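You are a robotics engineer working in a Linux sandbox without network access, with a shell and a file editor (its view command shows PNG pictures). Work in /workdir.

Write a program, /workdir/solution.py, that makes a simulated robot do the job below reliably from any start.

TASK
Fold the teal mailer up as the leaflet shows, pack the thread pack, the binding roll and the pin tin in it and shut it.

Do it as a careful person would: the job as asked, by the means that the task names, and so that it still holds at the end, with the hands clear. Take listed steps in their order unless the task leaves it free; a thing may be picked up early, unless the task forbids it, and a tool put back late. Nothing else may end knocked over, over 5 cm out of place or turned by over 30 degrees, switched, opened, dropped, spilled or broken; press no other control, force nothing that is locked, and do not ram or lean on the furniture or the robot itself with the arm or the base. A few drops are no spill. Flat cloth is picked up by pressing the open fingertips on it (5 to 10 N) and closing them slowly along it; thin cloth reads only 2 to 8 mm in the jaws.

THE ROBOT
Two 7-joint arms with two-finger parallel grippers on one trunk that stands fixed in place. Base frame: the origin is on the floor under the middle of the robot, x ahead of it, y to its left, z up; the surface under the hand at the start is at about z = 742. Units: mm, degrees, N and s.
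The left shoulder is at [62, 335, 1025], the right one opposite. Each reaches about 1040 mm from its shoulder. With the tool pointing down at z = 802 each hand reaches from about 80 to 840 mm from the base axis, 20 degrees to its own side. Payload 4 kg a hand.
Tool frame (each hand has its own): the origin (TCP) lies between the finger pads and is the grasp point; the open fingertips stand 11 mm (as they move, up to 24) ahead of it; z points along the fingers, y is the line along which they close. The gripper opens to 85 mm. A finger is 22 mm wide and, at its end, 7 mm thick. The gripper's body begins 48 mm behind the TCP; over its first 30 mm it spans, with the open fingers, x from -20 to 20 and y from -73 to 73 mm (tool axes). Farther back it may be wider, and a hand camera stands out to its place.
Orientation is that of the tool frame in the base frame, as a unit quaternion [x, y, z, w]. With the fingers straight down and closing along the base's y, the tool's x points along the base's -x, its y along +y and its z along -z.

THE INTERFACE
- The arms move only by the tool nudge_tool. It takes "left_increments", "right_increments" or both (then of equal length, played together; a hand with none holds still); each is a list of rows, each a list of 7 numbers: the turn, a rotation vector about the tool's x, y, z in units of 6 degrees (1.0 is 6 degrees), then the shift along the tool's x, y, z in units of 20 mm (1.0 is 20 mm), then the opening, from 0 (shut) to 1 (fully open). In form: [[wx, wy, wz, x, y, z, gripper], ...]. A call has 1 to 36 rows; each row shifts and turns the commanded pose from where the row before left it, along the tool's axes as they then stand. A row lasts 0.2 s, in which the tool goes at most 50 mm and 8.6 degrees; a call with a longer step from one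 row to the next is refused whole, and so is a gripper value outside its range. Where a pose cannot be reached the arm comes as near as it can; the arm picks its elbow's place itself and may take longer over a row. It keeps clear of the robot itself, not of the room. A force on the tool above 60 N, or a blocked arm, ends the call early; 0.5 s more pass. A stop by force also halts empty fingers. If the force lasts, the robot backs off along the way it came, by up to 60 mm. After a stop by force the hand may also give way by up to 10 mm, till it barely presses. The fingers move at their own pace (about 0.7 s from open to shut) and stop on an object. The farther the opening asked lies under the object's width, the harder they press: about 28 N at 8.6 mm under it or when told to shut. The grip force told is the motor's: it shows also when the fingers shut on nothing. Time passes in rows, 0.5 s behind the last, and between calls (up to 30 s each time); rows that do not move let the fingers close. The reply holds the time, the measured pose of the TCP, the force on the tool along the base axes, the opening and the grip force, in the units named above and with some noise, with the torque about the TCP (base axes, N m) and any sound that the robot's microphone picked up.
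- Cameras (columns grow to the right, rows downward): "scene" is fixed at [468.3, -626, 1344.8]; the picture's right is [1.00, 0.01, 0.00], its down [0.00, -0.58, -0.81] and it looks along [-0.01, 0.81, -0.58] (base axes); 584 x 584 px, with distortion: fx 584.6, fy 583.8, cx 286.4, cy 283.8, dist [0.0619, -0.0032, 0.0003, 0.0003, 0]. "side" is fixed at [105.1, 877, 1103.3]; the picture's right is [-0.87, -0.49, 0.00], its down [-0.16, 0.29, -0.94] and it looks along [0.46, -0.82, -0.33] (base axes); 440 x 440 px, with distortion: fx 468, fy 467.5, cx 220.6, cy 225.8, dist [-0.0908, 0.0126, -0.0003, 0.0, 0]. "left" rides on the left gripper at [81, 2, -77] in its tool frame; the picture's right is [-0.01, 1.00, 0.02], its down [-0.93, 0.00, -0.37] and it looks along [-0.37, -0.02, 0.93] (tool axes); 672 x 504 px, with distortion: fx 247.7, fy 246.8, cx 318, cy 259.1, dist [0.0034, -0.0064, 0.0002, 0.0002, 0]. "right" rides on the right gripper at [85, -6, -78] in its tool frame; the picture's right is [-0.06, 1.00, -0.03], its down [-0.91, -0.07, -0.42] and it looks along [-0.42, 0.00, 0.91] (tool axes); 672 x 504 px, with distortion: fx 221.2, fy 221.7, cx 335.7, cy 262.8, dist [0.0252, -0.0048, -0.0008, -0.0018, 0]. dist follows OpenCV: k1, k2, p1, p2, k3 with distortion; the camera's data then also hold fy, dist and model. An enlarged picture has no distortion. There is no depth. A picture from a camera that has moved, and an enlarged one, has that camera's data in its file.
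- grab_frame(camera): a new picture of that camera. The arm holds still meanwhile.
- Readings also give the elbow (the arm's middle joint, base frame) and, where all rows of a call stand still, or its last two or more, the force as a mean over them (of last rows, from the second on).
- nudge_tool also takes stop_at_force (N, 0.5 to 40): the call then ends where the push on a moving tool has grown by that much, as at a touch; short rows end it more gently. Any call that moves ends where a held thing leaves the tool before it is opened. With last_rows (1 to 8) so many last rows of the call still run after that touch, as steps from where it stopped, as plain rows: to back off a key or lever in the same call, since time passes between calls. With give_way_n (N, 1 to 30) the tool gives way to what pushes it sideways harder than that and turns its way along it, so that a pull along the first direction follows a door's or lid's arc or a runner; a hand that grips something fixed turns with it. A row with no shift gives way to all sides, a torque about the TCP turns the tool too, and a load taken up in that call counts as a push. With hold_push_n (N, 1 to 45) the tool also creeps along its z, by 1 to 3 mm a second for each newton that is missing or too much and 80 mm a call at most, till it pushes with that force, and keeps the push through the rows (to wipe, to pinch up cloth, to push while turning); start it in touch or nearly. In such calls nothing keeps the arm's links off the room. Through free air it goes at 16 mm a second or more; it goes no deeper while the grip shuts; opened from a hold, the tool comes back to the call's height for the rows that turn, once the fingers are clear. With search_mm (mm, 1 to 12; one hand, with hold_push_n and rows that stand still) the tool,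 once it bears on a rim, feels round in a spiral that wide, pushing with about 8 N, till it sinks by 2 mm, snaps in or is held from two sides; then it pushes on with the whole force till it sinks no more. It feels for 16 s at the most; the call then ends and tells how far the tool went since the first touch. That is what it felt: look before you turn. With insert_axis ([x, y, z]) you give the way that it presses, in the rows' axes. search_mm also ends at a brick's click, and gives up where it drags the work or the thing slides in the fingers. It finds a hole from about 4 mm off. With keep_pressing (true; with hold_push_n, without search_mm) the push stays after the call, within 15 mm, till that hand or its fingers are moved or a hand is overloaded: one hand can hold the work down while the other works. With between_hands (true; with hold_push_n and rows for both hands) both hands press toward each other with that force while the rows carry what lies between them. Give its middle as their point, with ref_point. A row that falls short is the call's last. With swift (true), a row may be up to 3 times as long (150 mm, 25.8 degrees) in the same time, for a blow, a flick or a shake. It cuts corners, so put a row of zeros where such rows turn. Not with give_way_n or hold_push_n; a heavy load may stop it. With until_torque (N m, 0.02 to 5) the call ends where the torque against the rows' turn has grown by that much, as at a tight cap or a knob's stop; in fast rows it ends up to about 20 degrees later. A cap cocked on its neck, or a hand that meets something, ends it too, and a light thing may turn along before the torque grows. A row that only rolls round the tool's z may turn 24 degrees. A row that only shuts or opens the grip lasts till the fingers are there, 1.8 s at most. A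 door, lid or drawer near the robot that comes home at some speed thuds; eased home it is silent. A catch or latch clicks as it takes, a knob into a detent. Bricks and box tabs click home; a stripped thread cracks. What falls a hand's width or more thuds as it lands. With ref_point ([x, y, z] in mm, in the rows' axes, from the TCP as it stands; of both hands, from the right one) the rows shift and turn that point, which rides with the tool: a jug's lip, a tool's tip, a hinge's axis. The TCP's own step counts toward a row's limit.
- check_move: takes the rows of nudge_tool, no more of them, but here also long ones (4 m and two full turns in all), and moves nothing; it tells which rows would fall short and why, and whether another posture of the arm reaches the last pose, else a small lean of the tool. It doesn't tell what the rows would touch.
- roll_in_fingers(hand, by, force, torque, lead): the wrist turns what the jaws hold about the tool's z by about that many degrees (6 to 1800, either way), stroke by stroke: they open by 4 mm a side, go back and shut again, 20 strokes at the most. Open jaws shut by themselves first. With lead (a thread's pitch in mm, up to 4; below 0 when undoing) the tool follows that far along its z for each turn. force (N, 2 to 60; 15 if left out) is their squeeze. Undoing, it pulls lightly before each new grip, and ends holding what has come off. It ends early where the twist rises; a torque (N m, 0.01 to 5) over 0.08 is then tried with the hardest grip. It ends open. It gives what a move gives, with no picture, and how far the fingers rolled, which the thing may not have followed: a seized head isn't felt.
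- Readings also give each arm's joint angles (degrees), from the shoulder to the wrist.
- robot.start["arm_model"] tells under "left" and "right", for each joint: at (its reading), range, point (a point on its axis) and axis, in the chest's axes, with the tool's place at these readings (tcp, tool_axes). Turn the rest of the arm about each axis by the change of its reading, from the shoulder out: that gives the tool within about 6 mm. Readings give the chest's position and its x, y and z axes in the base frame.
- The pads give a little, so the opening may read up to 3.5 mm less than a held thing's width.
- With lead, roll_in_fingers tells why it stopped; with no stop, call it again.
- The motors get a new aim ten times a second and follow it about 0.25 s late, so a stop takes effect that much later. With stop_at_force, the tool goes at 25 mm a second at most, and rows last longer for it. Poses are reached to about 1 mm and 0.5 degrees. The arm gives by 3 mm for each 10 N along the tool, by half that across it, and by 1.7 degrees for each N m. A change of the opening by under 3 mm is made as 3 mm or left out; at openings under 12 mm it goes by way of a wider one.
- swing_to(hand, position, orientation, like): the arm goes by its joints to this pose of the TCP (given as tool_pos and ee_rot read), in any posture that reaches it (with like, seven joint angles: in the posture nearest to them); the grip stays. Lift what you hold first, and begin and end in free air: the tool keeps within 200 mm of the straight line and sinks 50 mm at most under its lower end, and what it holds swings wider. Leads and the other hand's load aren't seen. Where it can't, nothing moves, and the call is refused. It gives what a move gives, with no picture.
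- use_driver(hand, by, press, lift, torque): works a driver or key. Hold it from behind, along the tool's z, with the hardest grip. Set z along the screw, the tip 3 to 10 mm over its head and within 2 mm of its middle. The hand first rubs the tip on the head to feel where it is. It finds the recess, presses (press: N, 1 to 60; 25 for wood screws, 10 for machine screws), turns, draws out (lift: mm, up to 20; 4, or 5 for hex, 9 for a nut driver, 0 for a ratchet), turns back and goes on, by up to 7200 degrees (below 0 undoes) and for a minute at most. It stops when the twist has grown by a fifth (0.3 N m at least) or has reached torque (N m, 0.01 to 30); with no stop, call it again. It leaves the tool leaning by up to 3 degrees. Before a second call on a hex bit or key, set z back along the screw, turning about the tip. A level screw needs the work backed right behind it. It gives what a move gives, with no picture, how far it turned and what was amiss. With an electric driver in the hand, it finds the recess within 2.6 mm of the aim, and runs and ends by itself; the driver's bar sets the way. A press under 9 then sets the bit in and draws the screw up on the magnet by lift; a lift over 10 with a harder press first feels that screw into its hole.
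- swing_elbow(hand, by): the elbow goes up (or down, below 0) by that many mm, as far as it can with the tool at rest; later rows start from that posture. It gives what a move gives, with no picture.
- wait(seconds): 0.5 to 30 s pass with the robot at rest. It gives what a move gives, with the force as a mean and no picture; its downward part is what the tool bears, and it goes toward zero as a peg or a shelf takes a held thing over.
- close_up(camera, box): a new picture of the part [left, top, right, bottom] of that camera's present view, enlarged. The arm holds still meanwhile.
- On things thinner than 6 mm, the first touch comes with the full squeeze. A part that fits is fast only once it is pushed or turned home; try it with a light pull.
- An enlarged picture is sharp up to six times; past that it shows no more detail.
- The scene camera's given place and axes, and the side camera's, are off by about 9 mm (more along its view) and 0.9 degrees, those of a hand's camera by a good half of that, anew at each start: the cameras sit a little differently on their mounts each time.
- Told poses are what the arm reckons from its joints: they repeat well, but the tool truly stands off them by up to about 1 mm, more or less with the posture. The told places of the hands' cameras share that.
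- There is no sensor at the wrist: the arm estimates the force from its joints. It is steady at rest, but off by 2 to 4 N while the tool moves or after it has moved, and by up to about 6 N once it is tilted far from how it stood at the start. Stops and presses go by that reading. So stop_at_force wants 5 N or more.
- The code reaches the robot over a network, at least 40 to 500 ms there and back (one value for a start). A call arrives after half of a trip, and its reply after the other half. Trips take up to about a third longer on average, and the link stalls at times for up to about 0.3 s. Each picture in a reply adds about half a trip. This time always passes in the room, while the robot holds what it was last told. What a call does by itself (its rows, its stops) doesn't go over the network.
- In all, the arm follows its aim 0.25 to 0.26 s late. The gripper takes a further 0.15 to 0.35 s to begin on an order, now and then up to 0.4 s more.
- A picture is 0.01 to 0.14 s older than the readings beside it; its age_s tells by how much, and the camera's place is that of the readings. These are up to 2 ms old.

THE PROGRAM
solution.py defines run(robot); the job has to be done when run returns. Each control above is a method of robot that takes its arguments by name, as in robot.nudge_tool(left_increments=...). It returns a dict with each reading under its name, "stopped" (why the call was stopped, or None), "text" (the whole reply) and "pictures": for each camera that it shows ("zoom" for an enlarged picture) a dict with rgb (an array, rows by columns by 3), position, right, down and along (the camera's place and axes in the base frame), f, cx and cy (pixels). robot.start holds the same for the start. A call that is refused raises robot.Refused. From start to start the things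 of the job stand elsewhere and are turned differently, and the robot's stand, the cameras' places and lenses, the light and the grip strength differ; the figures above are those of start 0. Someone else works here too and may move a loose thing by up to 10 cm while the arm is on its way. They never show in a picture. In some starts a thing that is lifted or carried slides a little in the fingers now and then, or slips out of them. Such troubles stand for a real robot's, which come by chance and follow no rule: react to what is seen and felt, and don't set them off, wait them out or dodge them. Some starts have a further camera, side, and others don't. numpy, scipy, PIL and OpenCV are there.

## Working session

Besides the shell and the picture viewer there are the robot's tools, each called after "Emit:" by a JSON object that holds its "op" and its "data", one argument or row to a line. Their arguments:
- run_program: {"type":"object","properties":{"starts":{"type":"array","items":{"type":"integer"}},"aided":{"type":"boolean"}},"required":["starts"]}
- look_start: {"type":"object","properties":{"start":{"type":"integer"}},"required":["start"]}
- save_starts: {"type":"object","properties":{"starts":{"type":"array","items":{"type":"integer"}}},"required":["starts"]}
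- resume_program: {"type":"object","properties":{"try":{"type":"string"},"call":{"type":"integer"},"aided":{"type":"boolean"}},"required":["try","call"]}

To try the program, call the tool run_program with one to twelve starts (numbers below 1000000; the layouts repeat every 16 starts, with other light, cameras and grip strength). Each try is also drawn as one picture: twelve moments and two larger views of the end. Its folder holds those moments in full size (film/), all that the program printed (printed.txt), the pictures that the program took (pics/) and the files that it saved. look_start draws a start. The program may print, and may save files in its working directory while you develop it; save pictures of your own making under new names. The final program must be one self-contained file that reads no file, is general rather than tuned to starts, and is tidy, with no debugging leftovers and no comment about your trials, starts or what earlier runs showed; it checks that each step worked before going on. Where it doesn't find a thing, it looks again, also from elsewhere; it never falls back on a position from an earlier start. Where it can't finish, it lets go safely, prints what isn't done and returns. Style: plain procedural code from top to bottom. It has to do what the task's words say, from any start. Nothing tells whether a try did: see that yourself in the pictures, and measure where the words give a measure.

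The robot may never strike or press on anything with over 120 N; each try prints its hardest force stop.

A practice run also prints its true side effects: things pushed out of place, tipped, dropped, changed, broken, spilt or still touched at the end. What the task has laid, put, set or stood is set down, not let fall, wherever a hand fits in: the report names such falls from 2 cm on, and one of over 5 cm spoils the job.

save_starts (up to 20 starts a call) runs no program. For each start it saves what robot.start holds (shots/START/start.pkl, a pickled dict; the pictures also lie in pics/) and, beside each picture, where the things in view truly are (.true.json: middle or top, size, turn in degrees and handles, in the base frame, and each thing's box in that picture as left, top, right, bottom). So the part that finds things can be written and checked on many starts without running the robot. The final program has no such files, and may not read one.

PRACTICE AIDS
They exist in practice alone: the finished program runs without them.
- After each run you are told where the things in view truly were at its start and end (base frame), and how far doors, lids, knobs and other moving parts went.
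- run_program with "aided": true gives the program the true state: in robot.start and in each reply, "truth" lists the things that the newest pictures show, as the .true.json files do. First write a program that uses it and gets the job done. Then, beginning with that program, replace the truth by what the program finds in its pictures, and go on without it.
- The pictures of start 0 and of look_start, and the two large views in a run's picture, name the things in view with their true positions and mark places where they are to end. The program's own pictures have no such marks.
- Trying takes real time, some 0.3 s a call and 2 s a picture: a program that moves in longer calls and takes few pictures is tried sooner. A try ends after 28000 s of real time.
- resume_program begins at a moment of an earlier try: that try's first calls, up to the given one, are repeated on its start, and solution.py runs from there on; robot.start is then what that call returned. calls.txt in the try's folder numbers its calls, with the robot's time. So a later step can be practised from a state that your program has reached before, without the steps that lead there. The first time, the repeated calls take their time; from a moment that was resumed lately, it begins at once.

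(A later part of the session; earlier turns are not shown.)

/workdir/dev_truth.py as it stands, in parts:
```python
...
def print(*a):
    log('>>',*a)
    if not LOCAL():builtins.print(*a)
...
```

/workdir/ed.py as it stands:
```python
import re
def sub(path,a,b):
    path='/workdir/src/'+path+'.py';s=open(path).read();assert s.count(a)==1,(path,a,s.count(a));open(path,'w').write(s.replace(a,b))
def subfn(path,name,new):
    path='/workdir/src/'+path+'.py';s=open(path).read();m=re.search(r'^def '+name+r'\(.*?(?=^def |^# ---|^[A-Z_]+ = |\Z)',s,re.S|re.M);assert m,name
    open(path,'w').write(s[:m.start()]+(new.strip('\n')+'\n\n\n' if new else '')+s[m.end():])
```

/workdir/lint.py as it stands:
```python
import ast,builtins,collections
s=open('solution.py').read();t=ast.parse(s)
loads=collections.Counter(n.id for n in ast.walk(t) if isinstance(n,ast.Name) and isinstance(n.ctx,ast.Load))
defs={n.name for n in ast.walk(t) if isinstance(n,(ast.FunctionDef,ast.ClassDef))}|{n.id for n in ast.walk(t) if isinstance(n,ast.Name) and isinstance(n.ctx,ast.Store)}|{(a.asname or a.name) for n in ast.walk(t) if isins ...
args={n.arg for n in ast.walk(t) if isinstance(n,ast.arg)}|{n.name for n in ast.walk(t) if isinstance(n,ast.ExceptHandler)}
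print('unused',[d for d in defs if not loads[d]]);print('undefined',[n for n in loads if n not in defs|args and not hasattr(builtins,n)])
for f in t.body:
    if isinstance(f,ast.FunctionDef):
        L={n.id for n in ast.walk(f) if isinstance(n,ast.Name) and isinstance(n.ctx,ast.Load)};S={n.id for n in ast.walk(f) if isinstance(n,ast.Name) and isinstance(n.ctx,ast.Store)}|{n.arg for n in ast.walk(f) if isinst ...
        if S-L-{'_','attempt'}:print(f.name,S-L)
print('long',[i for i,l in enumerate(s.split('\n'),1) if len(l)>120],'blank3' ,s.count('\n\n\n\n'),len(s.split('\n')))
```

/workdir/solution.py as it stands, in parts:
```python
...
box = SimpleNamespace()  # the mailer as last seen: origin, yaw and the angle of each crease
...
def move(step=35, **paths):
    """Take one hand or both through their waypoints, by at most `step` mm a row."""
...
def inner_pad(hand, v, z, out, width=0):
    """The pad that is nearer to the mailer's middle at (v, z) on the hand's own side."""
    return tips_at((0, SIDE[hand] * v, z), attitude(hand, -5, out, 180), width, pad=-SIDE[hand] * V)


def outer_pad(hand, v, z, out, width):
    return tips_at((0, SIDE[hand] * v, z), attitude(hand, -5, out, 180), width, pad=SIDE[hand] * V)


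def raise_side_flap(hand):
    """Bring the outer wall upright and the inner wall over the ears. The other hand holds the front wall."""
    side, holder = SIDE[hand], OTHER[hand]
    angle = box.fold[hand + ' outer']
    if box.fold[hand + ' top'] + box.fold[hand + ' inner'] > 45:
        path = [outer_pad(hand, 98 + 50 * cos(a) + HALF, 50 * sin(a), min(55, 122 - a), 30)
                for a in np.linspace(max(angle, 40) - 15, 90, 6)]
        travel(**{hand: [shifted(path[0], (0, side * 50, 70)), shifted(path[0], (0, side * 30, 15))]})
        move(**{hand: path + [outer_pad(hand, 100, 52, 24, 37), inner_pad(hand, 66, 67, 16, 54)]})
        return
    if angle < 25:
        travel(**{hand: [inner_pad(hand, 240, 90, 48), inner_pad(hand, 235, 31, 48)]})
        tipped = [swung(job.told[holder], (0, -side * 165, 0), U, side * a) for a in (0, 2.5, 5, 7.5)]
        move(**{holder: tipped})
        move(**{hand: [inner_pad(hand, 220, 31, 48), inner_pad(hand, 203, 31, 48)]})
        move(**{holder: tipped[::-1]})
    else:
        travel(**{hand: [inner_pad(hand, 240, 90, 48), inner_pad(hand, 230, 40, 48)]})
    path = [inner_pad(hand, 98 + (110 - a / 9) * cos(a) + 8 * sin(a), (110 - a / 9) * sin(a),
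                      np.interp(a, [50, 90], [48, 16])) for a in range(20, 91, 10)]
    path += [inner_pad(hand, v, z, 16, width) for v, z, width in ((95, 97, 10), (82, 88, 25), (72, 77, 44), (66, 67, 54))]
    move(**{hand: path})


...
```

```bash
cd /workdir; ./pk 2 560 | tail -n +16 | head -50
```

```text
pinch_board t441 r[-58,-62,30] f[-2,-1,-1] w3 | F=90 x=409 y=278
  see4 q0.88 x=411(+2) F=89 lt=6(-50) li=105(+71)
raise_side_f t450 l[-1,92,61] f[-1,-0,3] w55 | lfe=89 lbe=94 lo=79 lt=52 li=45
square_walls t451 r[-63,-61,30] f[-2,3,-2] w3 | F=82 x=411
set_jaws t453 r[-63,-62,34] f[-3,0,-1] w50 | F=74 lfe=86 lbe=92
release_fron t454 r[-71,-63,91] f[-2,-1,-1] w50 | li=47
  see5 q0.80 F=75 lo=89(+12) li=24(-23) rfe=92
square_walls t461 r[12,-96,60] f[-1,-2,7] w67 | F=76
square_walls t463 r[6,-95,51] f[-1,-2,5] w33 | F=82 B=89 lbe=88 lo=72 lt=62 li=42
roll_inner_w t465 l[-2,85,58] f[0,1,0] w38 | lfe=88 lo=85 li=38
roll_inner_w t466 l[-1,84,30] f[-2,-1,1] w38 | lo=88 lt=82 li=56
roll_inner_w t468 l[-1,83,13] f[-2,0,1] w36 | lt=84 li=68
roll_inner_w t470 l[-1,95,14] f[-4,-2,-0] w11 | lt=70 li=108
seat_tabs t472 l[-1,96,16] f[-2,1,-2] w9 | F=84 lo=90
   ! ['heard: click, click']
seat_tabs t480 l[-1,99,15] f[-2,3,7] w21 | lt=82 li=99
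   ! ["left OOR: row 1 (row 1: the arm can't take that pose from this posture; short by 0.0 mm and 4.0 degrees)"]
set_jaws t482 l[-1,97,17] f[-1,-1,-1] w32 | F=87 x=413 y=276
  see6 q0.92 F=90 B=90 lid=-2 lt=82 li=97 rfe=95
== press_tabs left 0 call 68
press_on t503 l[-4,92,63] f[-4,-0,9] w0 |
press_on t504 l[-4,92,63] f[-5,-1,14] w0 | li=96
  see7 q0.93
== fold_side right 0 call 80
pinch_board t519 l[-59,63,31] f[-2,-0,-1] w3 | F=90
  see8 q0.86
raise_side_f t527 l[-60,67,44] f[-1,1,-2] w3 | y=278 tilt=7
raise_side_f t530 l[-59,63,31] f[-1,0,1] w3 | ro=19 rt=7 ri=6 tilt=0
raise_side_f t533 r[1,-92,61] f[-1,-3,2] w54 | ro=90 rt=70 ri=12 y=276
roll_inner_w t535 r[0,-83,58] f[-3,-3,1] w36 | rt=82 ri=9
roll_inner_w t536 r[1,-83,33] f[-4,1,3] w40 | rt=100 ri=31
roll_inner_w t538 r[1,-82,13] f[-3,-1,0] w36 | ri=50
roll_inner_w t540 r[1,-94,14] f[-2,0,1] w15 | rfe=90 rt=72 ri=101
seat_tabs t542 r[1,-95,15] f[-1,-4,-3] w9 | ri=110
set_jaws t544 l[-59,63,31] f[-2,-1,1] w28 | y=278
   ! ['heard: click, click']
seat_tabs t551 r[2,-96,19] f[-2,-2,8] w19 | rt=82 ri=99 tilt=2
set_jaws t553 r[1,-99,13] f[-2,-1,-1] w32 | y=280 tilt=0
  see9 q0.92 y=280 lw=11 rfe=90 rt=82 ri=97
== press_tabs right 0 call 109
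press_on t575 r[-4,-89,62] f[-3,-0,9] w0 |
press_on t576 r[-4,-89,62] f[-3,-0,12] w0 | ri=97
  see10 q0.92
```

```bash
cd /workdir
./mk && python3 lint.py; wc -l solution.py; ./drun 2>&1 | cut -c1-250 | tail -16 | sed -E 's/ (start_front_wall|fold_front_wall|raise_back_wall|fold_tuck)\([^)]*\)//g'; cp solution.py sol_076.py; cp -r src src_076
```

```text
unused ['run', '_']
undefined []
long [1057] blank3 0 1498
1497 solution.py
0 [400. 280.  11.] sw[67, 54] t555 fold_sidel(l7:1) fold_sider(l4:-1)
1 [430. 220.  11.] sw[69, 57] t556
2 [430. 220.  11.] sw[69, 57] t560
3 [430. 220.  11.] sw[68, 56] t555
4 [410. 275.  11.] sw[68, 56] t555 fold_sidel(l7:2) fold_sider(l4:1)
5 [445. 220.  11.] sw[67, 56] t556
6 [420. 280.  11.] sw[65, 52] t556 fold_sidel(l7:-0) fold_sider(l4:2)
7 [430. 220.  11.] sw[68, 56] t557
8 [420. 250.  11.] sw[66, 55] t558 fold_sider(l4:3)
9 [430. 220.  11.] sw[67, 56] t555
10 [410. 260.  11.] sw[67, 55] t556 fold_sider(l4:1)
11 [430. 220.  11.] sw[69, 57] t556 fold_earsl(lelbow:55)
12 [430. 260.  11.] sw[67, 56] t556
13 [430. 275.  11.] sw[67, 55] t555 fold_sidel(l7:1)
14 [430. 220.  11.] sw[69, 57] t561
15 [440. 260.  11.] sw[66, 54] t560
```

```bash
cd /workdir && sed -n 1057p solution.py && python3 - <<'E'
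from ed import *
import re
s=open('src/c_fold.py').read()
if max(map(len,s.splitlines()))>120:
    for l in s.splitlines():
        if len(l)>120:print(len(l),l)
E
```

```text
    path += [inner_pad(hand, v, z, 16, width) for v, z, width in ((95, 97, 10), (82, 88, 25), (72, 77, 44), (66, 67, 54))]
122     path += [inner_pad(hand, v, z, 16, width) for v, z, width in ((95, 97, 10), (82, 88, 25), (72, 77, 44), (66, 67, 54))]
```

```bash
cd /workdir && python3 - <<'E'
from ed import *
sub('c_fold',"""    path += [inner_pad(hand, v, z, 16, width) for v, z, width in ((95, 97, 10), (82, 88, 25), (72, 77, 44), (66, 67, 54))]
    move(**{hand: path})
""","""    path += [inner_pad(hand, v, z, 16, width) for v, z, width in ((95, 97, 10), (82, 88, 25), (72, 77, 44))]
    move(**{hand: path + [over]})
""")
sub('c_fold',"outer_pad(hand, 100, 52, 24, 37), inner_pad(hand, 66, 67, 16, 54)]","outer_pad(hand, 100, 52, 24, 37), over]")
sub('c_fold',"""    angle = box.fold[hand + ' outer']
    if box.fold[hand + ' top'] + box.fold[hand + ' inner'] > 45:
""","""    angle, over = box.fold[hand + ' outer'], inner_pad(hand, 66, 67, 16, 54)
    if box.fold[hand + ' top'] + box.fold[hand + ' inner'] > 45:  # it has been rolled before and has sprung open
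""")
E
./mk && python3 lint.py; cp solution.py sol_076.py; rm -r src_076; cp -r src src_076
```

```text
unused ['run', '_']
undefined []
long [] blank3 0 1498
```

Emit:
{"op": "run_program", "data": {
  "starts": [3008,3009,3010,3011,3012,3013,3014,3015,3016,3017,3020,3021]
}}

```text
start 3008: the program ran to its end; ended at 922 s after 448 calls; force stops 0; side effects: none; picture: runs/076_start3008/film.png
truly, at the start (base frame, mm): teal mailer middle [373.0, 242.0, 744.0], turned -93.0 degrees; thread pack middle [588.0, -123.0, 760.0], turned -33.0 degrees; teal mailer inside top [377.0, 242.0, 745.0], turned -93.0 degrees; binding roll middle [605.0, -203.0, 760.0], turned 21.0 degrees; pin tin middle [566.0, -18.0, 757.0], turned -5.0 degrees; teal mailer back wall middle [462.0, 237.0, 744.0], turned to -0.0 degrees (shut 90.0, open 0.0); teal mailer left back ear middle [468.0, 358.0, 744.0], turned to 0.0 degrees (shut 90.0, open 0.0); teal mailer lid middle [548.0, 232.0, 744.0], turned to -0.0 degrees (shut 90.0, open 0.0); teal mailer left lid wing middle [556.0, 340.0, 744.0], turned to 0.0 degrees (shut 90.0, open 0.0); teal mailer left outer wall middle [381.0, 370.0, 744.0], turned to -0.0 degrees (shut 90.0, open 0.0); teal mailer left wall top middle [383.0, 403.0, 744.0], turned to 0.0 degrees (shut 90.0, open 0.0); teal mailer left inner wall middle [385.0, 435.0, 744.0], turned to 0.0 degrees (shut 90.0, open 0.0); teal mailer right back ear middle [453.0, 116.0, 744.0], turned to 0.0 degrees (shut 90.0, open 0.0); teal mailer front wall middle [285.0, 248.0, 744.0], turned to 0.0 degrees (shut 90.0, open 0.0); teal mailer tuck flap middle [632.0, 227.0, 744.0], turned to -0.0 degrees (shut 90.0, open 0.0); teal mailer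 right lid wing middle [543.0, 123.0, 744.0], turned to 0.0 degrees (shut 90.0, open 0.0)
truly, at the end (base frame, mm): teal mailer middle [403.0, 221.0, 744.0], turned -77.0 degrees; thread pack middle [394.0, 276.0, 759.0], turned 13.0 degrees; teal mailer inside top [407.0, 222.0, 745.0], turned -77.0 degrees; binding roll middle [395.0, 219.0, 759.0], turned 9.0 degrees; pin tin middle [419.0, 168.0, 756.0], turned 12.0 degrees; teal mailer left wall top middle [382.0, 314.0, 803.0], turned to 82.2 degrees (shut 90.0, open 0.0); teal mailer right wall top middle [425.0, 128.0, 803.0], turned to 84.3 degrees (shut 90.0, open 0.0); teal mailer right front ear middle [392.0, 121.0, 772.0], turned to 89.5 degrees (shut 90.0, open 0.0); teal mailer left back ear middle [414.0, 321.0, 771.0], turned to 89.5 degrees (shut 90.0, open 0.0); teal mailer right outer wall middle [425.0, 125.0, 773.0], turned to 89.6 degrees (shut 90.0, open 0.0); teal mailer left outer wall middle [382.0, 317.0, 773.0], turned to 89.6 degrees (shut 90.0, open 0.0); teal mailer left lid wing middle [384.0, 307.0, 779.0], turned to 89.0 degrees (shut 90.0, open 0.0); teal mailer left inner wall middle [383.0, 310.0, 775.0], turned to 97.1 degrees (shut 90.0, open 0.0); teal mailer right lid wing middle [423.0, 136.0, 779.0], turned to 89.0 degrees (shut 90.0, open 0.0); teal mailer right inner wall middle [424.0, 132.0, 774.0], turned to 94.9 degrees (shut 90.0, open 0.0); teal mailer left front ear middle [350.0, 307.0, 772.0], turned to 89.5 degrees (shut 90.0, open 0.0)
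truly, parts that move: teal mailer back wall turns from 90 (shut) to 0 (open) degrees: -0 at the start, -0 to 141.4 on the way, 90.9 at the end; teal mailer left back ear turns from 90 (shut) to 0 (open) degrees: 0 at the start, -6.5 to 165 on the way, 89.5 at the end; teal mailer lid turns from 90 (shut) to 0 (open) degrees: -0 at the start, -2.7 to 91.4 on the way, 91.4 at the end; teal mailer left lid wing turns from 90 (shut) to 0 (open) degrees: 0 at the start, 0 to 170 on the way, 89 at the end; teal mailer left outer wall turns from 90 (shut) to 0 (open) degrees: -0 at the start, -0 to 90.4 on the way, 89.6 at the end; teal mailer left wall top turns from 90 (shut) to 0 (open) degrees: 0 at the start, 0 to 98.7 on the way, 82.2 at the end; teal mailer left inner wall turns from 90 (shut) to 0 (open) degrees: 0 at the start, -1.6 to 108.9 on the way, 97.1 at the end; teal mailer right back ear turns from 90 (shut) to 0 (open) degrees: 0 at the start, -6.5 to 166.5 on the way, 89.5 at the end
Trying again: the inner wall does not close up
The mailer is folded, packed and shut.

start 3009: the program ran to its end; ended at 838 s after 435 calls; force stops 0; side effects: none; picture: runs/076_start3009/film.png
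truly, at the start (base frame, mm): teal mailer middle [460.0, 225.0, 751.0], turned -78.0 degrees; thread pack middle [643.0, -171.0, 768.0], turned -175.0 degrees; teal mailer inside top [464.0, 225.0, 753.0], turned -78.0 degrees; binding roll middle [655.0, -231.0, 768.0], turned 104.0 degrees; pin tin middle [641.0, -81.0, 763.0], turned -148.0 degrees; teal mailer back wall middle [547.0, 242.0, 751.0], turned to -0.0 degrees (shut 90.0, open 0.0); teal mailer right back ear middle [570.0, 123.0, 751.0], turned to 0.0 degrees (shut 90.0, open 0.0); teal mailer right outer wall middle [485.0, 99.0, 751.0], turned to -0.0 degrees (shut 90.0, open 0.0); teal mailer front wall middle [373.0, 207.0, 751.0], turned to -0.0 degrees (shut 90.0, open 0.0); teal mailer lid middle [632.0, 260.0, 751.0], turned to -0.0 degrees (shut 90.0, open 0.0); teal mailer right wall top middle [492.0, 67.0, 751.0], turned to 0.0 degrees (shut 90.0, open 0.0); teal mailer left back ear middle [521.0, 361.0, 751.0], turned to 0.0 degrees (shut 90.0, open 0.0); order tray middle [647.0, -162.0, 756.0], turned -167.0 degrees; teal mailer left outer wall middle [434.0, 350.0, 751.0], turned to -0.0 degrees (shut 90.0, open 0.0); teal mailer right front ear middle [399.0, 89.0, 751.0], turned to -0.0 degrees (shut 90.0, open 0.0); teal mailer right lid wing middle [655.0, 153.0, 751.0], turned to 0.0 degrees (shut 90.0, open 0.0)
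truly, at the end (base frame, mm): teal mailer middle [434.0, 220.0, 751.0], turned -77.0 degrees; thread pack middle [427.0, 276.0, 767.0], turned -168.0 degrees; teal mailer inside top [438.0, 221.0, 753.0], turned -77.0 degrees; binding roll middle [426.0, 220.0, 767.0], turned 96.0 degrees; pin tin middle [451.0, 168.0, 763.0], turned -168.0 degrees; teal mailer left wall top middle [413.0, 313.0, 811.0], turned to 84.4 degrees (shut 90.0, open 0.0); teal mailer right wall top middle [454.0, 127.0, 811.0], turned to 88.7 degrees (shut 90.0, open 0.0); teal mailer left outer wall middle [412.0, 316.0, 781.0], turned to 89.6 degrees (shut 90.0, open 0.0); teal mailer right front ear middle [422.0, 120.0, 780.0], turned to 89.5 degrees (shut 90.0, open 0.0); teal mailer left back ear middle [445.0, 320.0, 779.0], turned to 89.5 degrees (shut 90.0, open 0.0); teal mailer left lid wing middle [415.0, 305.0, 786.0], turned to 89.0 degrees (shut 90.0, open 0.0); teal mailer left inner wall middle [414.0, 309.0, 782.0], turned to 94.9 degrees (shut 90.0, open 0.0); teal mailer right outer wall middle [455.0, 124.0, 781.0], turned to 89.5 degrees (shut 90.0, open 0.0); teal mailer right lid wing middle [453.0, 135.0, 786.0], turned to 89.0 degrees (shut 90.0, open 0.0); teal mailer right inner wall middle [454.0, 131.0, 782.0], turned to 90.6 degrees (shut 90.0, open 0.0); teal mailer left front ear middle [381.0, 305.0, 780.0], turned to 89.5 degrees (shut 90.0, open 0.0)
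truly, parts that move: teal mailer back wall turns from 90 (shut) to 0 (open) degrees: -0 at the start, -0 to 141 on the way, 91 at the end; teal mailer right back ear turns from 90 (shut) to 0 (open) degrees: 0 at the start, -6.1 to 168.1 on the way, 89.5 at the end; teal mailer right outer wall turns from 90 (shut) to 0 (open) degrees: -0 at the start, -0 to 90.4 on the way, 89.5 at the end; teal mailer front wall turns from 90 (shut) to 0 (open) degrees: -0 at the start, -0 to 143.9 on the way, 89.3 at the end; teal mailer lid turns from 90 (shut) to 0 (open) degrees: -0 at the start, -1.6 to 91.4 on the way, 91.4 at the end; teal mailer right wall top turns from 90 (shut) to 0 (open) degrees: 0 at the start, -0.2 to 98.6 on the way, 88.7 at the end; teal mailer left back ear turns from 90 (shut) to 0 (open) degrees: 0 at the start, -6.1 to 170.2 on the way, 89.5 at the end; teal mailer left outer wall turns from 90 (shut) to 0 (open) degrees: -0 at the start, -0 to 92 on the way, 89.6 at the end
The mailer is folded, packed and shut.

start 3010: the program ran to its end; ended at 772 s after 409 calls; force stops 0; side effects: none; picture: runs/076_start3010/film.png
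truly, at the start (base frame, mm): teal mailer middle [508.0, 198.0, 750.0], turned -62.0 degrees; thread pack middle [717.0, -111.0, 767.0], turned 3.0 degrees; teal mailer inside top [511.0, 200.0, 751.0], turned -62.0 degrees; binding roll middle [669.0, -43.0, 768.0], turned 106.0 degrees; pin tin middle [739.0, -194.0, 762.0], turned -176.0 degrees; teal mailer left outer wall middle [447.0, 311.0, 750.0], turned to -0.0 degrees (shut 90.0, open 0.0); teal mailer left wall top middle [432.0, 340.0, 750.0], turned to 0.0 degrees (shut 90.0, open 0.0); teal mailer back wall middle [586.0, 240.0, 750.0], turned to -0.0 degrees (shut 90.0, open 0.0); teal mailer left back ear middle [527.0, 346.0, 750.0], turned to 0.0 degrees (shut 90.0, open 0.0); teal mailer front wall middle [430.0, 157.0, 750.0], turned to 0.0 degrees (shut 90.0, open 0.0); teal mailer left front ear middle [374.0, 264.0, 750.0], turned to -0.0 degrees (shut 90.0, open 0.0); teal mailer left inner wall middle [416.0, 368.0, 750.0], turned to 0.0 degrees (shut 90.0, open 0.0); teal mailer left lid wing middle [612.0, 378.0, 750.0], turned to 0.0 degrees (shut 90.0, open 0.0); teal mailer lid middle [662.0, 281.0, 750.0], turned to -0.0 degrees (shut 90.0, open 0.0); teal mailer right outer wall middle [568.0, 85.0, 750.0], turned to -0.0 degrees (shut 90.0, open 0.0); teal mailer right back ear middle [642.0, 133.0, 750.0], turned to 0.0 degrees (shut 90.0, open 0.0)
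truly, at the end (base frame, mm): teal mailer middle [438.0, 219.0, 750.0], turned -78.0 degrees; thread pack middle [432.0, 274.0, 766.0], turned 12.0 degrees; teal mailer inside top [442.0, 220.0, 751.0], turned -78.0 degrees; binding roll middle [430.0, 218.0, 767.0], turned 82.0 degrees; pin tin middle [452.0, 166.0, 762.0], turned -169.0 degrees; teal mailer left wall top middle [419.0, 313.0, 809.0], turned to 80.4 degrees (shut 90.0, open 0.0); teal mailer right wall top middle [457.0, 126.0, 809.0], turned to 84.7 degrees (shut 90.0, open 0.0); teal mailer right front ear middle [425.0, 119.0, 778.0], turned to 89.5 degrees (shut 90.0, open 0.0); teal mailer left outer wall middle [418.0, 316.0, 779.0], turned to 89.6 degrees (shut 90.0, open 0.0); teal mailer right outer wall middle [458.0, 123.0, 779.0], turned to 89.6 degrees (shut 90.0, open 0.0); teal mailer left back ear middle [451.0, 319.0, 778.0], turned to 89.5 degrees (shut 90.0, open 0.0); teal mailer left inner wall middle [420.0, 309.0, 781.0], turned to 98.9 degrees (shut 90.0, open 0.0); teal mailer left lid wing middle [421.0, 304.0, 785.0], turned to 90.9 degrees (shut 90.0, open 0.0); teal mailer right inner wall middle [457.0, 130.0, 780.0], turned to 94.6 degrees (shut 90.0, open 0.0); teal mailer right lid wing middle [456.0, 135.0, 785.0], turned to 93.0 degrees (shut 90.0, open 0.0); teal mailer left front ear middle [386.0, 306.0, 778.0], turned to 89.5 degrees (shut 90.0, open 0.0)
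truly, parts that move: teal mailer left outer wall turns from 90 (shut) to 0 (open) degrees: -0 at the start, -0 to 90.7 on the way, 89.6 at the end; teal mailer left wall top turns from 90 (shut) to 0 (open) degrees: 0 at the start, 0 to 98.2 on the way, 80.4 at the end; teal mailer back wall turns from 90 (shut) to 0 (open) degrees: -0 at the start, -0 to 141.5 on the way, 90.8 at the end; teal mailer left back ear turns from 90 (shut) to 0 (open) degrees: 0 at the start, -6.7 to 168 on the way, 89.5 at the end; teal mailer front wall turns from 90 (shut) to 0 (open) degrees: 0 at the start, 0 to 142 on the way, 89.3 at the end; teal mailer left front ear turns from 90 (shut) to 0 (open) degrees: -0 at the start, -2.3 to 169.4 on the way, 89.5 at the end; teal mailer left inner wall turns from 90 (shut) to 0 (open) degrees: 0 at the start, 0 to 109.1 on the way, 98.9 at the end; teal mailer left lid wing turns from 90 (shut) to 0 (open) degrees: 0 at the start, 0 to 165.1 on the way, 90.9 at the end
The mailer is folded, packed and shut.

start 3011: the program ran to its end; ended at 914 s after 434 calls; force stops 0; side effects: none; picture: runs/076_start3011/film.png
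truly, at the start (base frame, mm): teal mailer middle [364.0, 142.0, 748.0], turned -98.0 degrees; thread pack middle [386.0, -296.0, 763.0], turned 17.0 degrees; teal mailer inside top [368.0, 141.0, 749.0], turned -98.0 degrees; binding roll middle [375.0, -198.0, 766.0], turned -148.0 degrees; pin tin middle [390.0, -376.0, 760.0], turned -9.0 degrees; teal mailer back wall middle [452.0, 129.0, 748.0], turned to -0.0 degrees (shut 90.0, open 0.0); order tray middle [396.0, -271.0, 752.0], turned 2.0 degrees; teal mailer right back ear middle [434.0, 10.0, 748.0], turned to 0.0 degrees (shut 90.0, open 0.0); teal mailer lid middle [538.0, 117.0, 748.0], turned to -0.0 degrees (shut 90.0, open 0.0); teal mailer right lid wing middle [524.0, 9.0, 748.0], turned to 0.0 degrees (shut 90.0, open 0.0); teal mailer right outer wall middle [346.0, 15.0, 748.0], turned to -0.0 degrees (shut 90.0, open 0.0); teal mailer right wall top middle [342.0, -18.0, 748.0], turned to 0.0 degrees (shut 90.0, open 0.0); teal mailer left back ear middle [468.0, 249.0, 748.0], turned to 0.0 degrees (shut 90.0, open 0.0); teal mailer left lid wing middle [555.0, 225.0, 748.0], turned to 0.0 degrees (shut 90.0, open 0.0); teal mailer tuck flap middle [621.0, 105.0, 748.0], turned to -0.0 degrees (shut 90.0, open 0.0); teal mailer right inner wall middle [337.0, -50.0, 748.0], turned to 0.0 degrees (shut 90.0, open 0.0)
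truly, at the end (base frame, mm): teal mailer middle [441.0, 221.0, 748.0], turned -77.0 degrees; thread pack middle [436.0, 276.0, 762.0], turned 13.0 degrees; teal mailer inside top [445.0, 222.0, 749.0], turned -77.0 degrees; binding roll middle [436.0, 221.0, 765.0], turned -170.0 degrees; pin tin middle [457.0, 168.0, 759.0], turned 12.0 degrees; teal mailer left wall top middle [421.0, 314.0, 807.0], turned to 84.3 degrees (shut 90.0, open 0.0); teal mailer right wall top middle [462.0, 128.0, 807.0], turned to 88.4 degrees (shut 90.0, open 0.0); teal mailer right front ear middle [430.0, 121.0, 776.0], turned to 89.5 degrees (shut 90.0, open 0.0); teal mailer left outer wall middle [420.0, 317.0, 778.0], turned to 89.6 degrees (shut 90.0, open 0.0); teal mailer left back ear middle [452.0, 321.0, 776.0], turned to 89.5 degrees (shut 90.0, open 0.0); teal mailer right outer wall middle [463.0, 125.0, 778.0], turned to 89.5 degrees (shut 90.0, open 0.0); teal mailer left inner wall middle [421.0, 310.0, 778.0], turned to 95.0 degrees (shut 90.0, open 0.0); teal mailer left lid wing middle [423.0, 305.0, 783.0], turned to 93.3 degrees (shut 90.0, open 0.0); teal mailer right lid wing middle [461.0, 136.0, 783.0], turned to 89.9 degrees (shut 90.0, open 0.0); teal mailer right inner wall middle [461.0, 132.0, 778.0], turned to 90.9 degrees (shut 90.0, open 0.0); teal mailer left front ear middle [388.0, 307.0, 776.0], turned to 89.5 degrees (shut 90.0, open 0.0)
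truly, parts that move: teal mailer back wall turns from 90 (shut) to 0 (open) degrees: -0 at the start, -0 to 141.4 on the way, 90.9 at the end; teal mailer right back ear turns from 90 (shut) to 0 (open) degrees: 0 at the start, -6.6 to 168.5 on the way, 89.5 at the end; teal mailer lid turns from 90 (shut) to 0 (open) degrees: -0 at the start, -2.3 to 91.4 on the way, 91.4 at the end; teal mailer right lid wing turns from 90 (shut) to 0 (open) degrees: 0 at the start, -0.7 to 165.5 on the way, 89.9 at the end; teal mailer right outer wall turns from 90 (shut) to 0 (open) degrees: -0 at the start, -0 to 90.4 on the way, 89.5 at the end; teal mailer right wall top turns from 90 (shut) to 0 (open) degrees: 0 at the start, -0.3 to 98.9 on the way, 88.4 at the end; teal mailer left back ear turns from 90 (shut) to 0 (open) degrees: 0 at the start, -6.6 to 170.4 on the way, 89.5 at the end; teal mailer left lid wing turns from 90 (shut) to 0 (open) degrees: 0 at the start, 0 to 167.7 on the way, 93.3 at the end
The mailer is folded, packed and shut.

start 3012: the program ran to its end; ended at 937 s after 431 calls; force stops 0; side effects: none; picture: runs/076_start3012/film.png
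truly, at the start (base frame, mm): teal mailer middle [395.0, 230.0, 749.0], turned -90.0 degrees; thread pack middle [518.0, -163.0, 765.0], turned 132.0 degrees; teal mailer inside top [399.0, 230.0, 751.0], turned -90.0 degrees; binding roll middle [540.0, -265.0, 766.0], turned 70.0 degrees; pin tin middle [510.0, -61.0, 761.0], turned -174.0 degrees; teal mailer back wall middle [483.0, 231.0, 749.0], turned to -0.0 degrees (shut 90.0, open 0.0); teal mailer lid middle [570.0, 232.0, 749.0], turned to -0.0 degrees (shut 90.0, open 0.0); teal mailer left back ear middle [481.0, 352.0, 749.0], turned to 0.0 degrees (shut 90.0, open 0.0); teal mailer right back ear middle [483.0, 110.0, 749.0], turned to 0.0 degrees (shut 90.0, open 0.0); teal mailer left lid wing middle [570.0, 340.0, 749.0], turned to 0.0 degrees (shut 90.0, open 0.0); teal mailer right lid wing middle [572.0, 123.0, 749.0], turned to 0.0 degrees (shut 90.0, open 0.0); teal mailer left outer wall middle [394.0, 358.0, 749.0], turned to -0.0 degrees (shut 90.0, open 0.0); teal mailer right outer wall middle [395.0, 102.0, 749.0], turned to -0.0 degrees (shut 90.0, open 0.0); teal mailer tuck flap middle [653.0, 232.0, 749.0], turned to -0.0 degrees (shut 90.0, open 0.0); teal mailer front wall middle [306.0, 230.0, 749.0], turned to -0.0 degrees (shut 90.0, open 0.0); teal mailer left wall top middle [394.0, 391.0, 749.0], turned to 0.0 degrees (shut 90.0, open 0.0)
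truly, at the end (base frame, mm): teal mailer middle [432.0, 224.0, 749.0], turned -79.0 degrees; thread pack middle [427.0, 279.0, 764.0], turned -169.0 degrees; teal mailer inside top [436.0, 225.0, 751.0], turned -79.0 degrees; binding roll middle [426.0, 223.0, 765.0], turned 63.0 degrees; pin tin middle [449.0, 170.0, 760.0], turned -169.0 degrees; teal mailer left wall top middle [414.0, 317.0, 808.0], turned to 85.2 degrees (shut 90.0, open 0.0); teal mailer right wall top middle [451.0, 130.0, 808.0], turned to 84.7 degrees (shut 90.0, open 0.0); teal mailer right front ear middle [419.0, 124.0, 778.0], turned to 89.5 degrees (shut 90.0, open 0.0); teal mailer left outer wall middle [413.0, 320.0, 779.0], turned to 89.5 degrees (shut 90.0, open 0.0); teal mailer left back ear middle [445.0, 323.0, 777.0], turned to 89.5 degrees (shut 90.0, open 0.0); teal mailer left lid wing middle [416.0, 310.0, 784.0], turned to 89.0 degrees (shut 90.0, open 0.0); teal mailer right outer wall middle [452.0, 127.0, 779.0], turned to 89.6 degrees (shut 90.0, open 0.0); teal mailer left inner wall middle [414.0, 313.0, 780.0], turned to 94.0 degrees (shut 90.0, open 0.0); teal mailer right lid wing middle [450.0, 138.0, 784.0], turned to 89.0 degrees (shut 90.0, open 0.0); teal mailer right inner wall middle [450.0, 134.0, 780.0], turned to 94.6 degrees (shut 90.0, open 0.0); teal mailer left front ear middle [381.0, 311.0, 778.0], turned to 89.5 degrees (shut 90.0, open 0.0)
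truly, parts that move: teal mailer back wall turns from 90 (shut) to 0 (open) degrees: -0 at the start, -0 to 141.4 on the way, 91 at the end; teal mailer lid turns from 90 (shut) to 0 (open) degrees: -0 at the start, -2.4 to 91.3 on the way, 91.3 at the end; teal mailer left back ear turns from 90 (shut) to 0 (open) degrees: 0 at the start, -6.5 to 167.7 on the way, 89.5 at the end; teal mailer right back ear turns from 90 (shut) to 0 (open) degrees: 0 at the start, -6.6 to 169 on the way, 89.5 at the end; teal mailer left lid wing turns from 90 (shut) to 0 (open) degrees: 0 at the start, 0 to 164.6 on the way, 89 at the end; teal mailer right lid wing turns from 90 (shut) to 0 (open) degrees: 0 at the start, -0.3 to 164.2 on the way, 89 at the end; teal mailer left outer wall turns from 90 (shut) to 0 (open) degrees: -0 at the start, -0 to 91.2 on the way, 89.5 at the end; teal mailer right outer wall turns from 90 (shut) to 0 (open) degrees: -0 at the start, -0 to 90.4 on the way, 89.6 at the end
The mailer is folded, packed and shut.

start 3013: the program ran to its end; ended at 773 s after 398 calls; force stops 0; side effects: none; picture: runs/076_start3013/film.png
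truly, at the start (base frame, mm): teal mailer middle [504.0, 264.0, 741.0], turned -95.0 degrees; thread pack middle [571.0, -193.0, 757.0], turned 55.0 degrees; teal mailer inside top [508.0, 264.0, 742.0], turned -95.0 degrees; binding roll middle [632.0, -238.0, 759.0], turned -116.0 degrees; pin tin middle [504.0, -144.0, 753.0], turned -132.0 degrees; order tray middle [565.0, -187.0, 745.0], turned -142.0 degrees; teal mailer front wall middle [416.0, 272.0, 741.0], turned to 0.0 degrees (shut 90.0, open 0.0); teal mailer right outer wall middle [492.0, 137.0, 741.0], turned to -0.0 degrees (shut 90.0, open 0.0); teal mailer back wall middle [592.0, 256.0, 741.0], turned to -0.0 degrees (shut 90.0, open 0.0); teal mailer right front ear middle [406.0, 151.0, 741.0], turned to -0.0 degrees (shut 90.0, open 0.0); teal mailer right wall top middle [490.0, 104.0, 741.0], turned to 0.0 degrees (shut 90.0, open 0.0); teal mailer right back ear middle [580.0, 136.0, 741.0], turned to 0.0 degrees (shut 90.0, open 0.0); teal mailer right inner wall middle [487.0, 72.0, 741.0], turned to 0.0 degrees (shut 90.0, open 0.0); teal mailer left outer wall middle [515.0, 392.0, 741.0], turned to -0.0 degrees (shut 90.0, open 0.0); teal mailer left front ear middle [427.0, 392.0, 741.0], turned to -0.0 degrees (shut 90.0, open 0.0); teal mailer left back ear middle [601.0, 377.0, 741.0], turned to 0.0 degrees (shut 90.0, open 0.0)
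truly, at the end (base frame, mm): teal mailer middle [449.0, 225.0, 741.0], turned -76.0 degrees; thread pack middle [442.0, 280.0, 756.0], turned -166.0 degrees; teal mailer inside top [452.0, 226.0, 742.0], turned -76.0 degrees; binding roll middle [442.0, 222.0, 759.0], turned -122.0 degrees; pin tin middle [465.0, 174.0, 752.0], turned 14.0 degrees; teal mailer left wall top middle [426.0, 318.0, 800.0], turned to 81.5 degrees (shut 90.0, open 0.0); teal mailer right wall top middle [471.0, 133.0, 800.0], turned to 87.6 degrees (shut 90.0, open 0.0); teal mailer right front ear middle [439.0, 125.0, 769.0], turned to 89.5 degrees (shut 90.0, open 0.0); teal mailer left outer wall middle [425.0, 321.0, 771.0], turned to 89.6 degrees (shut 90.0, open 0.0); teal mailer left back ear middle [457.0, 325.0, 769.0], turned to 89.5 degrees (shut 90.0, open 0.0); teal mailer right outer wall middle [472.0, 130.0, 771.0], turned to 89.5 degrees (shut 90.0, open 0.0); teal mailer left inner wall middle [427.0, 314.0, 772.0], turned to 97.7 degrees (shut 90.0, open 0.0); teal mailer left lid wing middle [428.0, 310.0, 776.0], turned to 89.0 degrees (shut 90.0, open 0.0); teal mailer right lid wing middle [470.0, 141.0, 776.0], turned to 89.0 degrees (shut 90.0, open 0.0); teal mailer right inner wall middle [470.0, 137.0, 771.0], turned to 91.7 degrees (shut 90.0, open 0.0); teal mailer left front ear middle [394.0, 310.0, 769.0], turned to 89.5 degrees (shut 90.0, open 0.0)
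truly, parts that move: teal mailer front wall turns from 90 (shut) to 0 (open) degrees: 0 at the start, 0 to 140.9 on the way, 89.3 at the end; teal mailer right outer wall turns from 90 (shut) to 0 (open) degrees: -0 at the start, -0 to 90.4 on the way, 89.5 at the end; teal mailer back wall turns from 90 (shut) to 0 (open) degrees: -0 at the start, -0 to 141.3 on the way, 90.8 at the end; teal mailer right front ear turns from 90 (shut) to 0 (open) degrees: -0 at the start, -5.6 to 167.8 on the way, 89.5 at the end; teal mailer right wall top turns from 90 (shut) to 0 (open) degrees: 0 at the start, -0.2 to 99.7 on the way, 87.6 at the end; teal mailer right back ear turns from 90 (shut) to 0 (open) degrees: 0 at the start, -6.6 to 169.5 on the way, 89.5 at the end; teal mailer right inner wall turns from 90 (shut) to 0 (open) degrees: 0 at the start, 0 to 107.8 on the way, 91.7 at the end; teal mailer left outer wall turns from 90 (shut) to 0 (open) degrees: -0 at the start, -0 to 92.2 on the way, 89.6 at the end
The mailer is folded, packed and shut.

start 3014: the program ran to its end; ended at 731 s after 430 calls; force stops 0; side effects: none; picture: runs/076_start3014/film.png
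truly, at the start (base frame, mm): teal mailer middle [351.0, 244.0, 734.0], turned -84.0 degrees; thread pack middle [541.0, -157.0, 751.0], turned -113.0 degrees; teal mailer inside top [355.0, 245.0, 735.0], turned -84.0 degrees; binding roll middle [507.0, -60.0, 751.0], turned -70.0 degrees; pin tin middle [594.0, -213.0, 746.0], turned 120.0 degrees; teal mailer lid middle [525.0, 262.0, 734.0], turned to -0.0 degrees (shut 90.0, open 0.0); teal mailer back wall middle [439.0, 253.0, 734.0], turned to -0.0 degrees (shut 90.0, open 0.0); teal mailer right lid wing middle [538.0, 154.0, 734.0], turned to 0.0 degrees (shut 90.0, open 0.0); order tray middle [547.0, -145.0, 738.0], turned 22.0 degrees; teal mailer right back ear middle [450.0, 133.0, 734.0], turned to 0.0 degrees (shut 90.0, open 0.0); teal mailer tuck flap middle [608.0, 271.0, 734.0], turned to -0.0 degrees (shut 90.0, open 0.0); teal mailer left lid wing middle [515.0, 370.0, 734.0], turned to 0.0 degrees (shut 90.0, open 0.0); teal mailer left back ear middle [425.0, 374.0, 734.0], turned to 0.0 degrees (shut 90.0, open 0.0); teal mailer right outer wall middle [364.0, 117.0, 734.0], turned to -0.0 degrees (shut 90.0, open 0.0); teal mailer right inner wall middle [371.0, 52.0, 734.0], turned to 0.0 degrees (shut 90.0, open 0.0); teal mailer left outer wall middle [338.0, 372.0, 734.0], turned to -0.0 degrees (shut 90.0, open 0.0)
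truly, at the end (base frame, mm): teal mailer middle [424.0, 225.0, 734.0], turned -80.0 degrees; thread pack middle [419.0, 280.0, 750.0], turned 11.0 degrees; teal mailer inside top [428.0, 226.0, 735.0], turned -80.0 degrees; binding roll middle [419.0, 224.0, 751.0], turned -100.0 degrees; pin tin middle [439.0, 170.0, 746.0], turned -170.0 degrees; teal mailer left wall top middle [407.0, 319.0, 793.0], turned to 90.0 degrees (shut 90.0, open 0.0); teal mailer right wall top middle [441.0, 132.0, 793.0], turned to 85.4 degrees (shut 90.0, open 0.0); teal mailer right front ear middle [408.0, 126.0, 762.0], turned to 89.5 degrees (shut 90.0, open 0.0); teal mailer left outer wall middle [406.0, 322.0, 764.0], turned to 89.5 degrees (shut 90.0, open 0.0); teal mailer left back ear middle [439.0, 325.0, 762.0], turned to 89.5 degrees (shut 90.0, open 0.0); teal mailer right outer wall middle [442.0, 129.0, 764.0], turned to 89.5 degrees (shut 90.0, open 0.0); teal mailer left lid wing middle [409.0, 311.0, 769.0], turned to 89.4 degrees (shut 90.0, open 0.0); teal mailer left inner wall middle [408.0, 315.0, 764.0], turned to 89.3 degrees (shut 90.0, open 0.0); teal mailer right inner wall middle [440.0, 136.0, 764.0], turned to 93.9 degrees (shut 90.0, open 0.0); teal mailer right lid wing middle [440.0, 142.0, 769.0], turned to 94.1 degrees (shut 90.0, open 0.0); teal mailer left front ear middle [374.0, 313.0, 762.0], turned to 89.5 degrees (shut 90.0, open 0.0)
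truly, parts that move: teal mailer lid turns from 90 (shut) to 0 (open) degrees: -0 at the start, -2 to 91.4 on the way, 91.4 at the end; teal mailer back wall turns from 90 (shut) to 0 (open) degrees: -0 at the start, -0.1 to 142 on the way, 90.9 at the end; teal mailer right lid wing turns from 90 (shut) to 0 (open) degrees: 0 at the start, 0 to 170.7 on the way, 94.1 at the end; teal mailer right back ear turns from 90 (shut) to 0 (open) degrees: 0 at the start, -7.2 to 168.6 on the way, 89.5 at the end; teal mailer tuck flap turns from 90 (shut) to 0 (open) degrees: -0 at the start, -2.1 to 111.1 on the way, 88.2 at the end; teal mailer left lid wing turns from 90 (shut) to 0 (open) degrees: 0 at the start, 0 to 170 on the way, 89.4 at the end; teal mailer left back ear turns from 90 (shut) to 0 (open) degrees: 0 at the start, -7.1 to 169 on the way, 89.5 at the end; teal mailer right outer wall turns from 90 (shut) to 0 (open) degrees: -0 at the start, -0 to 90.4 on the way, 89.5 at the end
The mailer is folded, packed and shut.

start 3015: the program ran to its end; ended at 728 s after 396 calls; force stops 0; side effects: none; picture: runs/076_start3015/film.png
truly, at the start (base frame, mm): teal mailer middle [410.0, 214.0, 743.0], turned -68.0 degrees; thread pack middle [445.0, -199.0, 760.0], turned 147.0 degrees; teal mailer inside top [414.0, 216.0, 745.0], turned -68.0 degrees; binding roll middle [556.0, -164.0, 762.0], turned 24.0 degrees; pin tin middle [350.0, -173.0, 756.0], turned -118.0 degrees; teal mailer back wall middle [493.0, 247.0, 743.0], turned to -0.0 degrees (shut 90.0, open 0.0); teal mailer lid middle [573.0, 279.0, 743.0], turned to -0.0 degrees (shut 90.0, open 0.0); teal mailer left back ear middle [446.0, 359.0, 743.0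], turned to 0.0 degrees (shut 90.0, open 0.0); teal mailer right back ear middle [536.0, 134.0, 743.0], turned to 0.0 degrees (shut 90.0, open 0.0); teal mailer left lid wing middle [534.0, 380.0, 743.0], turned to 0.0 degrees (shut 90.0, open 0.0); order tray middle [452.0, -179.0, 748.0], turned -87.0 degrees; teal mailer left outer wall middle [363.0, 333.0, 743.0], turned to -0.0 degrees (shut 90.0, open 0.0); teal mailer right lid wing middle [614.0, 178.0, 743.0], turned to 0.0 degrees (shut 90.0, open 0.0); teal mailer right outer wall middle [457.0, 95.0, 743.0], turned to -0.0 degrees (shut 90.0, open 0.0); teal mailer front wall middle [328.0, 182.0, 743.0], turned to 0.0 degrees (shut 90.0, open 0.0); teal mailer left wall top middle [351.0, 364.0, 743.0], turned to 0.0 degrees (shut 90.0, open 0.0)
truly, at the end (base frame, mm): teal mailer middle [441.0, 224.0, 743.0], turned -80.0 degrees; thread pack middle [439.0, 278.0, 758.0], turned -169.0 degrees; teal mailer inside top [445.0, 225.0, 745.0], turned -80.0 degrees; binding roll middle [433.0, 220.0, 761.0], turned 4.0 degrees; pin tin middle [456.0, 170.0, 755.0], turned 10.0 degrees; teal mailer left wall top middle [424.0, 318.0, 803.0], turned to 85.2 degrees (shut 90.0, open 0.0); teal mailer right wall top middle [458.0, 130.0, 803.0], turned to 85.2 degrees (shut 90.0, open 0.0); teal mailer right front ear middle [425.0, 125.0, 772.0], turned to 89.5 degrees (shut 90.0, open 0.0); teal mailer left outer wall middle [423.0, 321.0, 773.0], turned to 89.5 degrees (shut 90.0, open 0.0); teal mailer right outer wall middle [459.0, 127.0, 773.0], turned to 89.5 degrees (shut 90.0, open 0.0); teal mailer left back ear middle [456.0, 324.0, 771.0], turned to 89.5 degrees (shut 90.0, open 0.0); teal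 mailer left lid wing middle [426.0, 310.0, 778.0], turned to 89.0 degrees (shut 90.0, open 0.0); teal mailer left inner wall middle [425.0, 314.0, 774.0], turned to 94.1 degrees (shut 90.0, open 0.0); teal mailer right lid wing middle [457.0, 138.0, 778.0], turned to 89.0 degrees (shut 90.0, open 0.0); teal mailer right inner wall middle [457.0, 134.0, 774.0], turned to 94.1 degrees (shut 90.0, open 0.0); teal mailer left front ear middle [391.0, 312.0, 772.0], turned to 89.5 degrees (shut 90.0, open 0.0)
truly, parts that move: teal mailer back wall turns from 90 (shut) to 0 (open) degrees: -0 at the start, -0 to 141.9 on the way, 90.9 at the end; teal mailer lid turns from 90 (shut) to 0 (open) degrees: -0 at the start, -1.5 to 91.4 on the way, 91.4 at the end; teal mailer left back ear turns from 90 (shut) to 0 (open) degrees: 0 at the start, -7.1 to 166.8 on the way, 89.5 at the end; teal mailer right back ear turns from 90 (shut) to 0 (open) degrees: 0 at the start, -7.2 to 169.1 on the way, 89.5 at the end; teal mailer left lid wing turns from 90 (shut) to 0 (open) degrees: 0 at the start, 0 to 163.9 on the way, 89 at the end; teal mailer left outer wall turns from 90 (shut) to 0 (open) degrees: -0 at the start, -0 to 90.6 on the way, 89.5 at the end; teal mailer right lid wing turns from 90 (shut) to 0 (open) degrees: 0 at the start, -0.7 to 164.8 on the way, 89 at the end; teal mailer right outer wall turns from 90 (shut) to 0 (open) degrees: -0 at the start, -0 to 90.4 on the way, 89.5 at the end
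The mailer is folded, packed and shut.

start 3016: the program ran to its end; ended at 787 s after 419 calls; force stops 0; side effects: none; picture: runs/076_start3016/film.png
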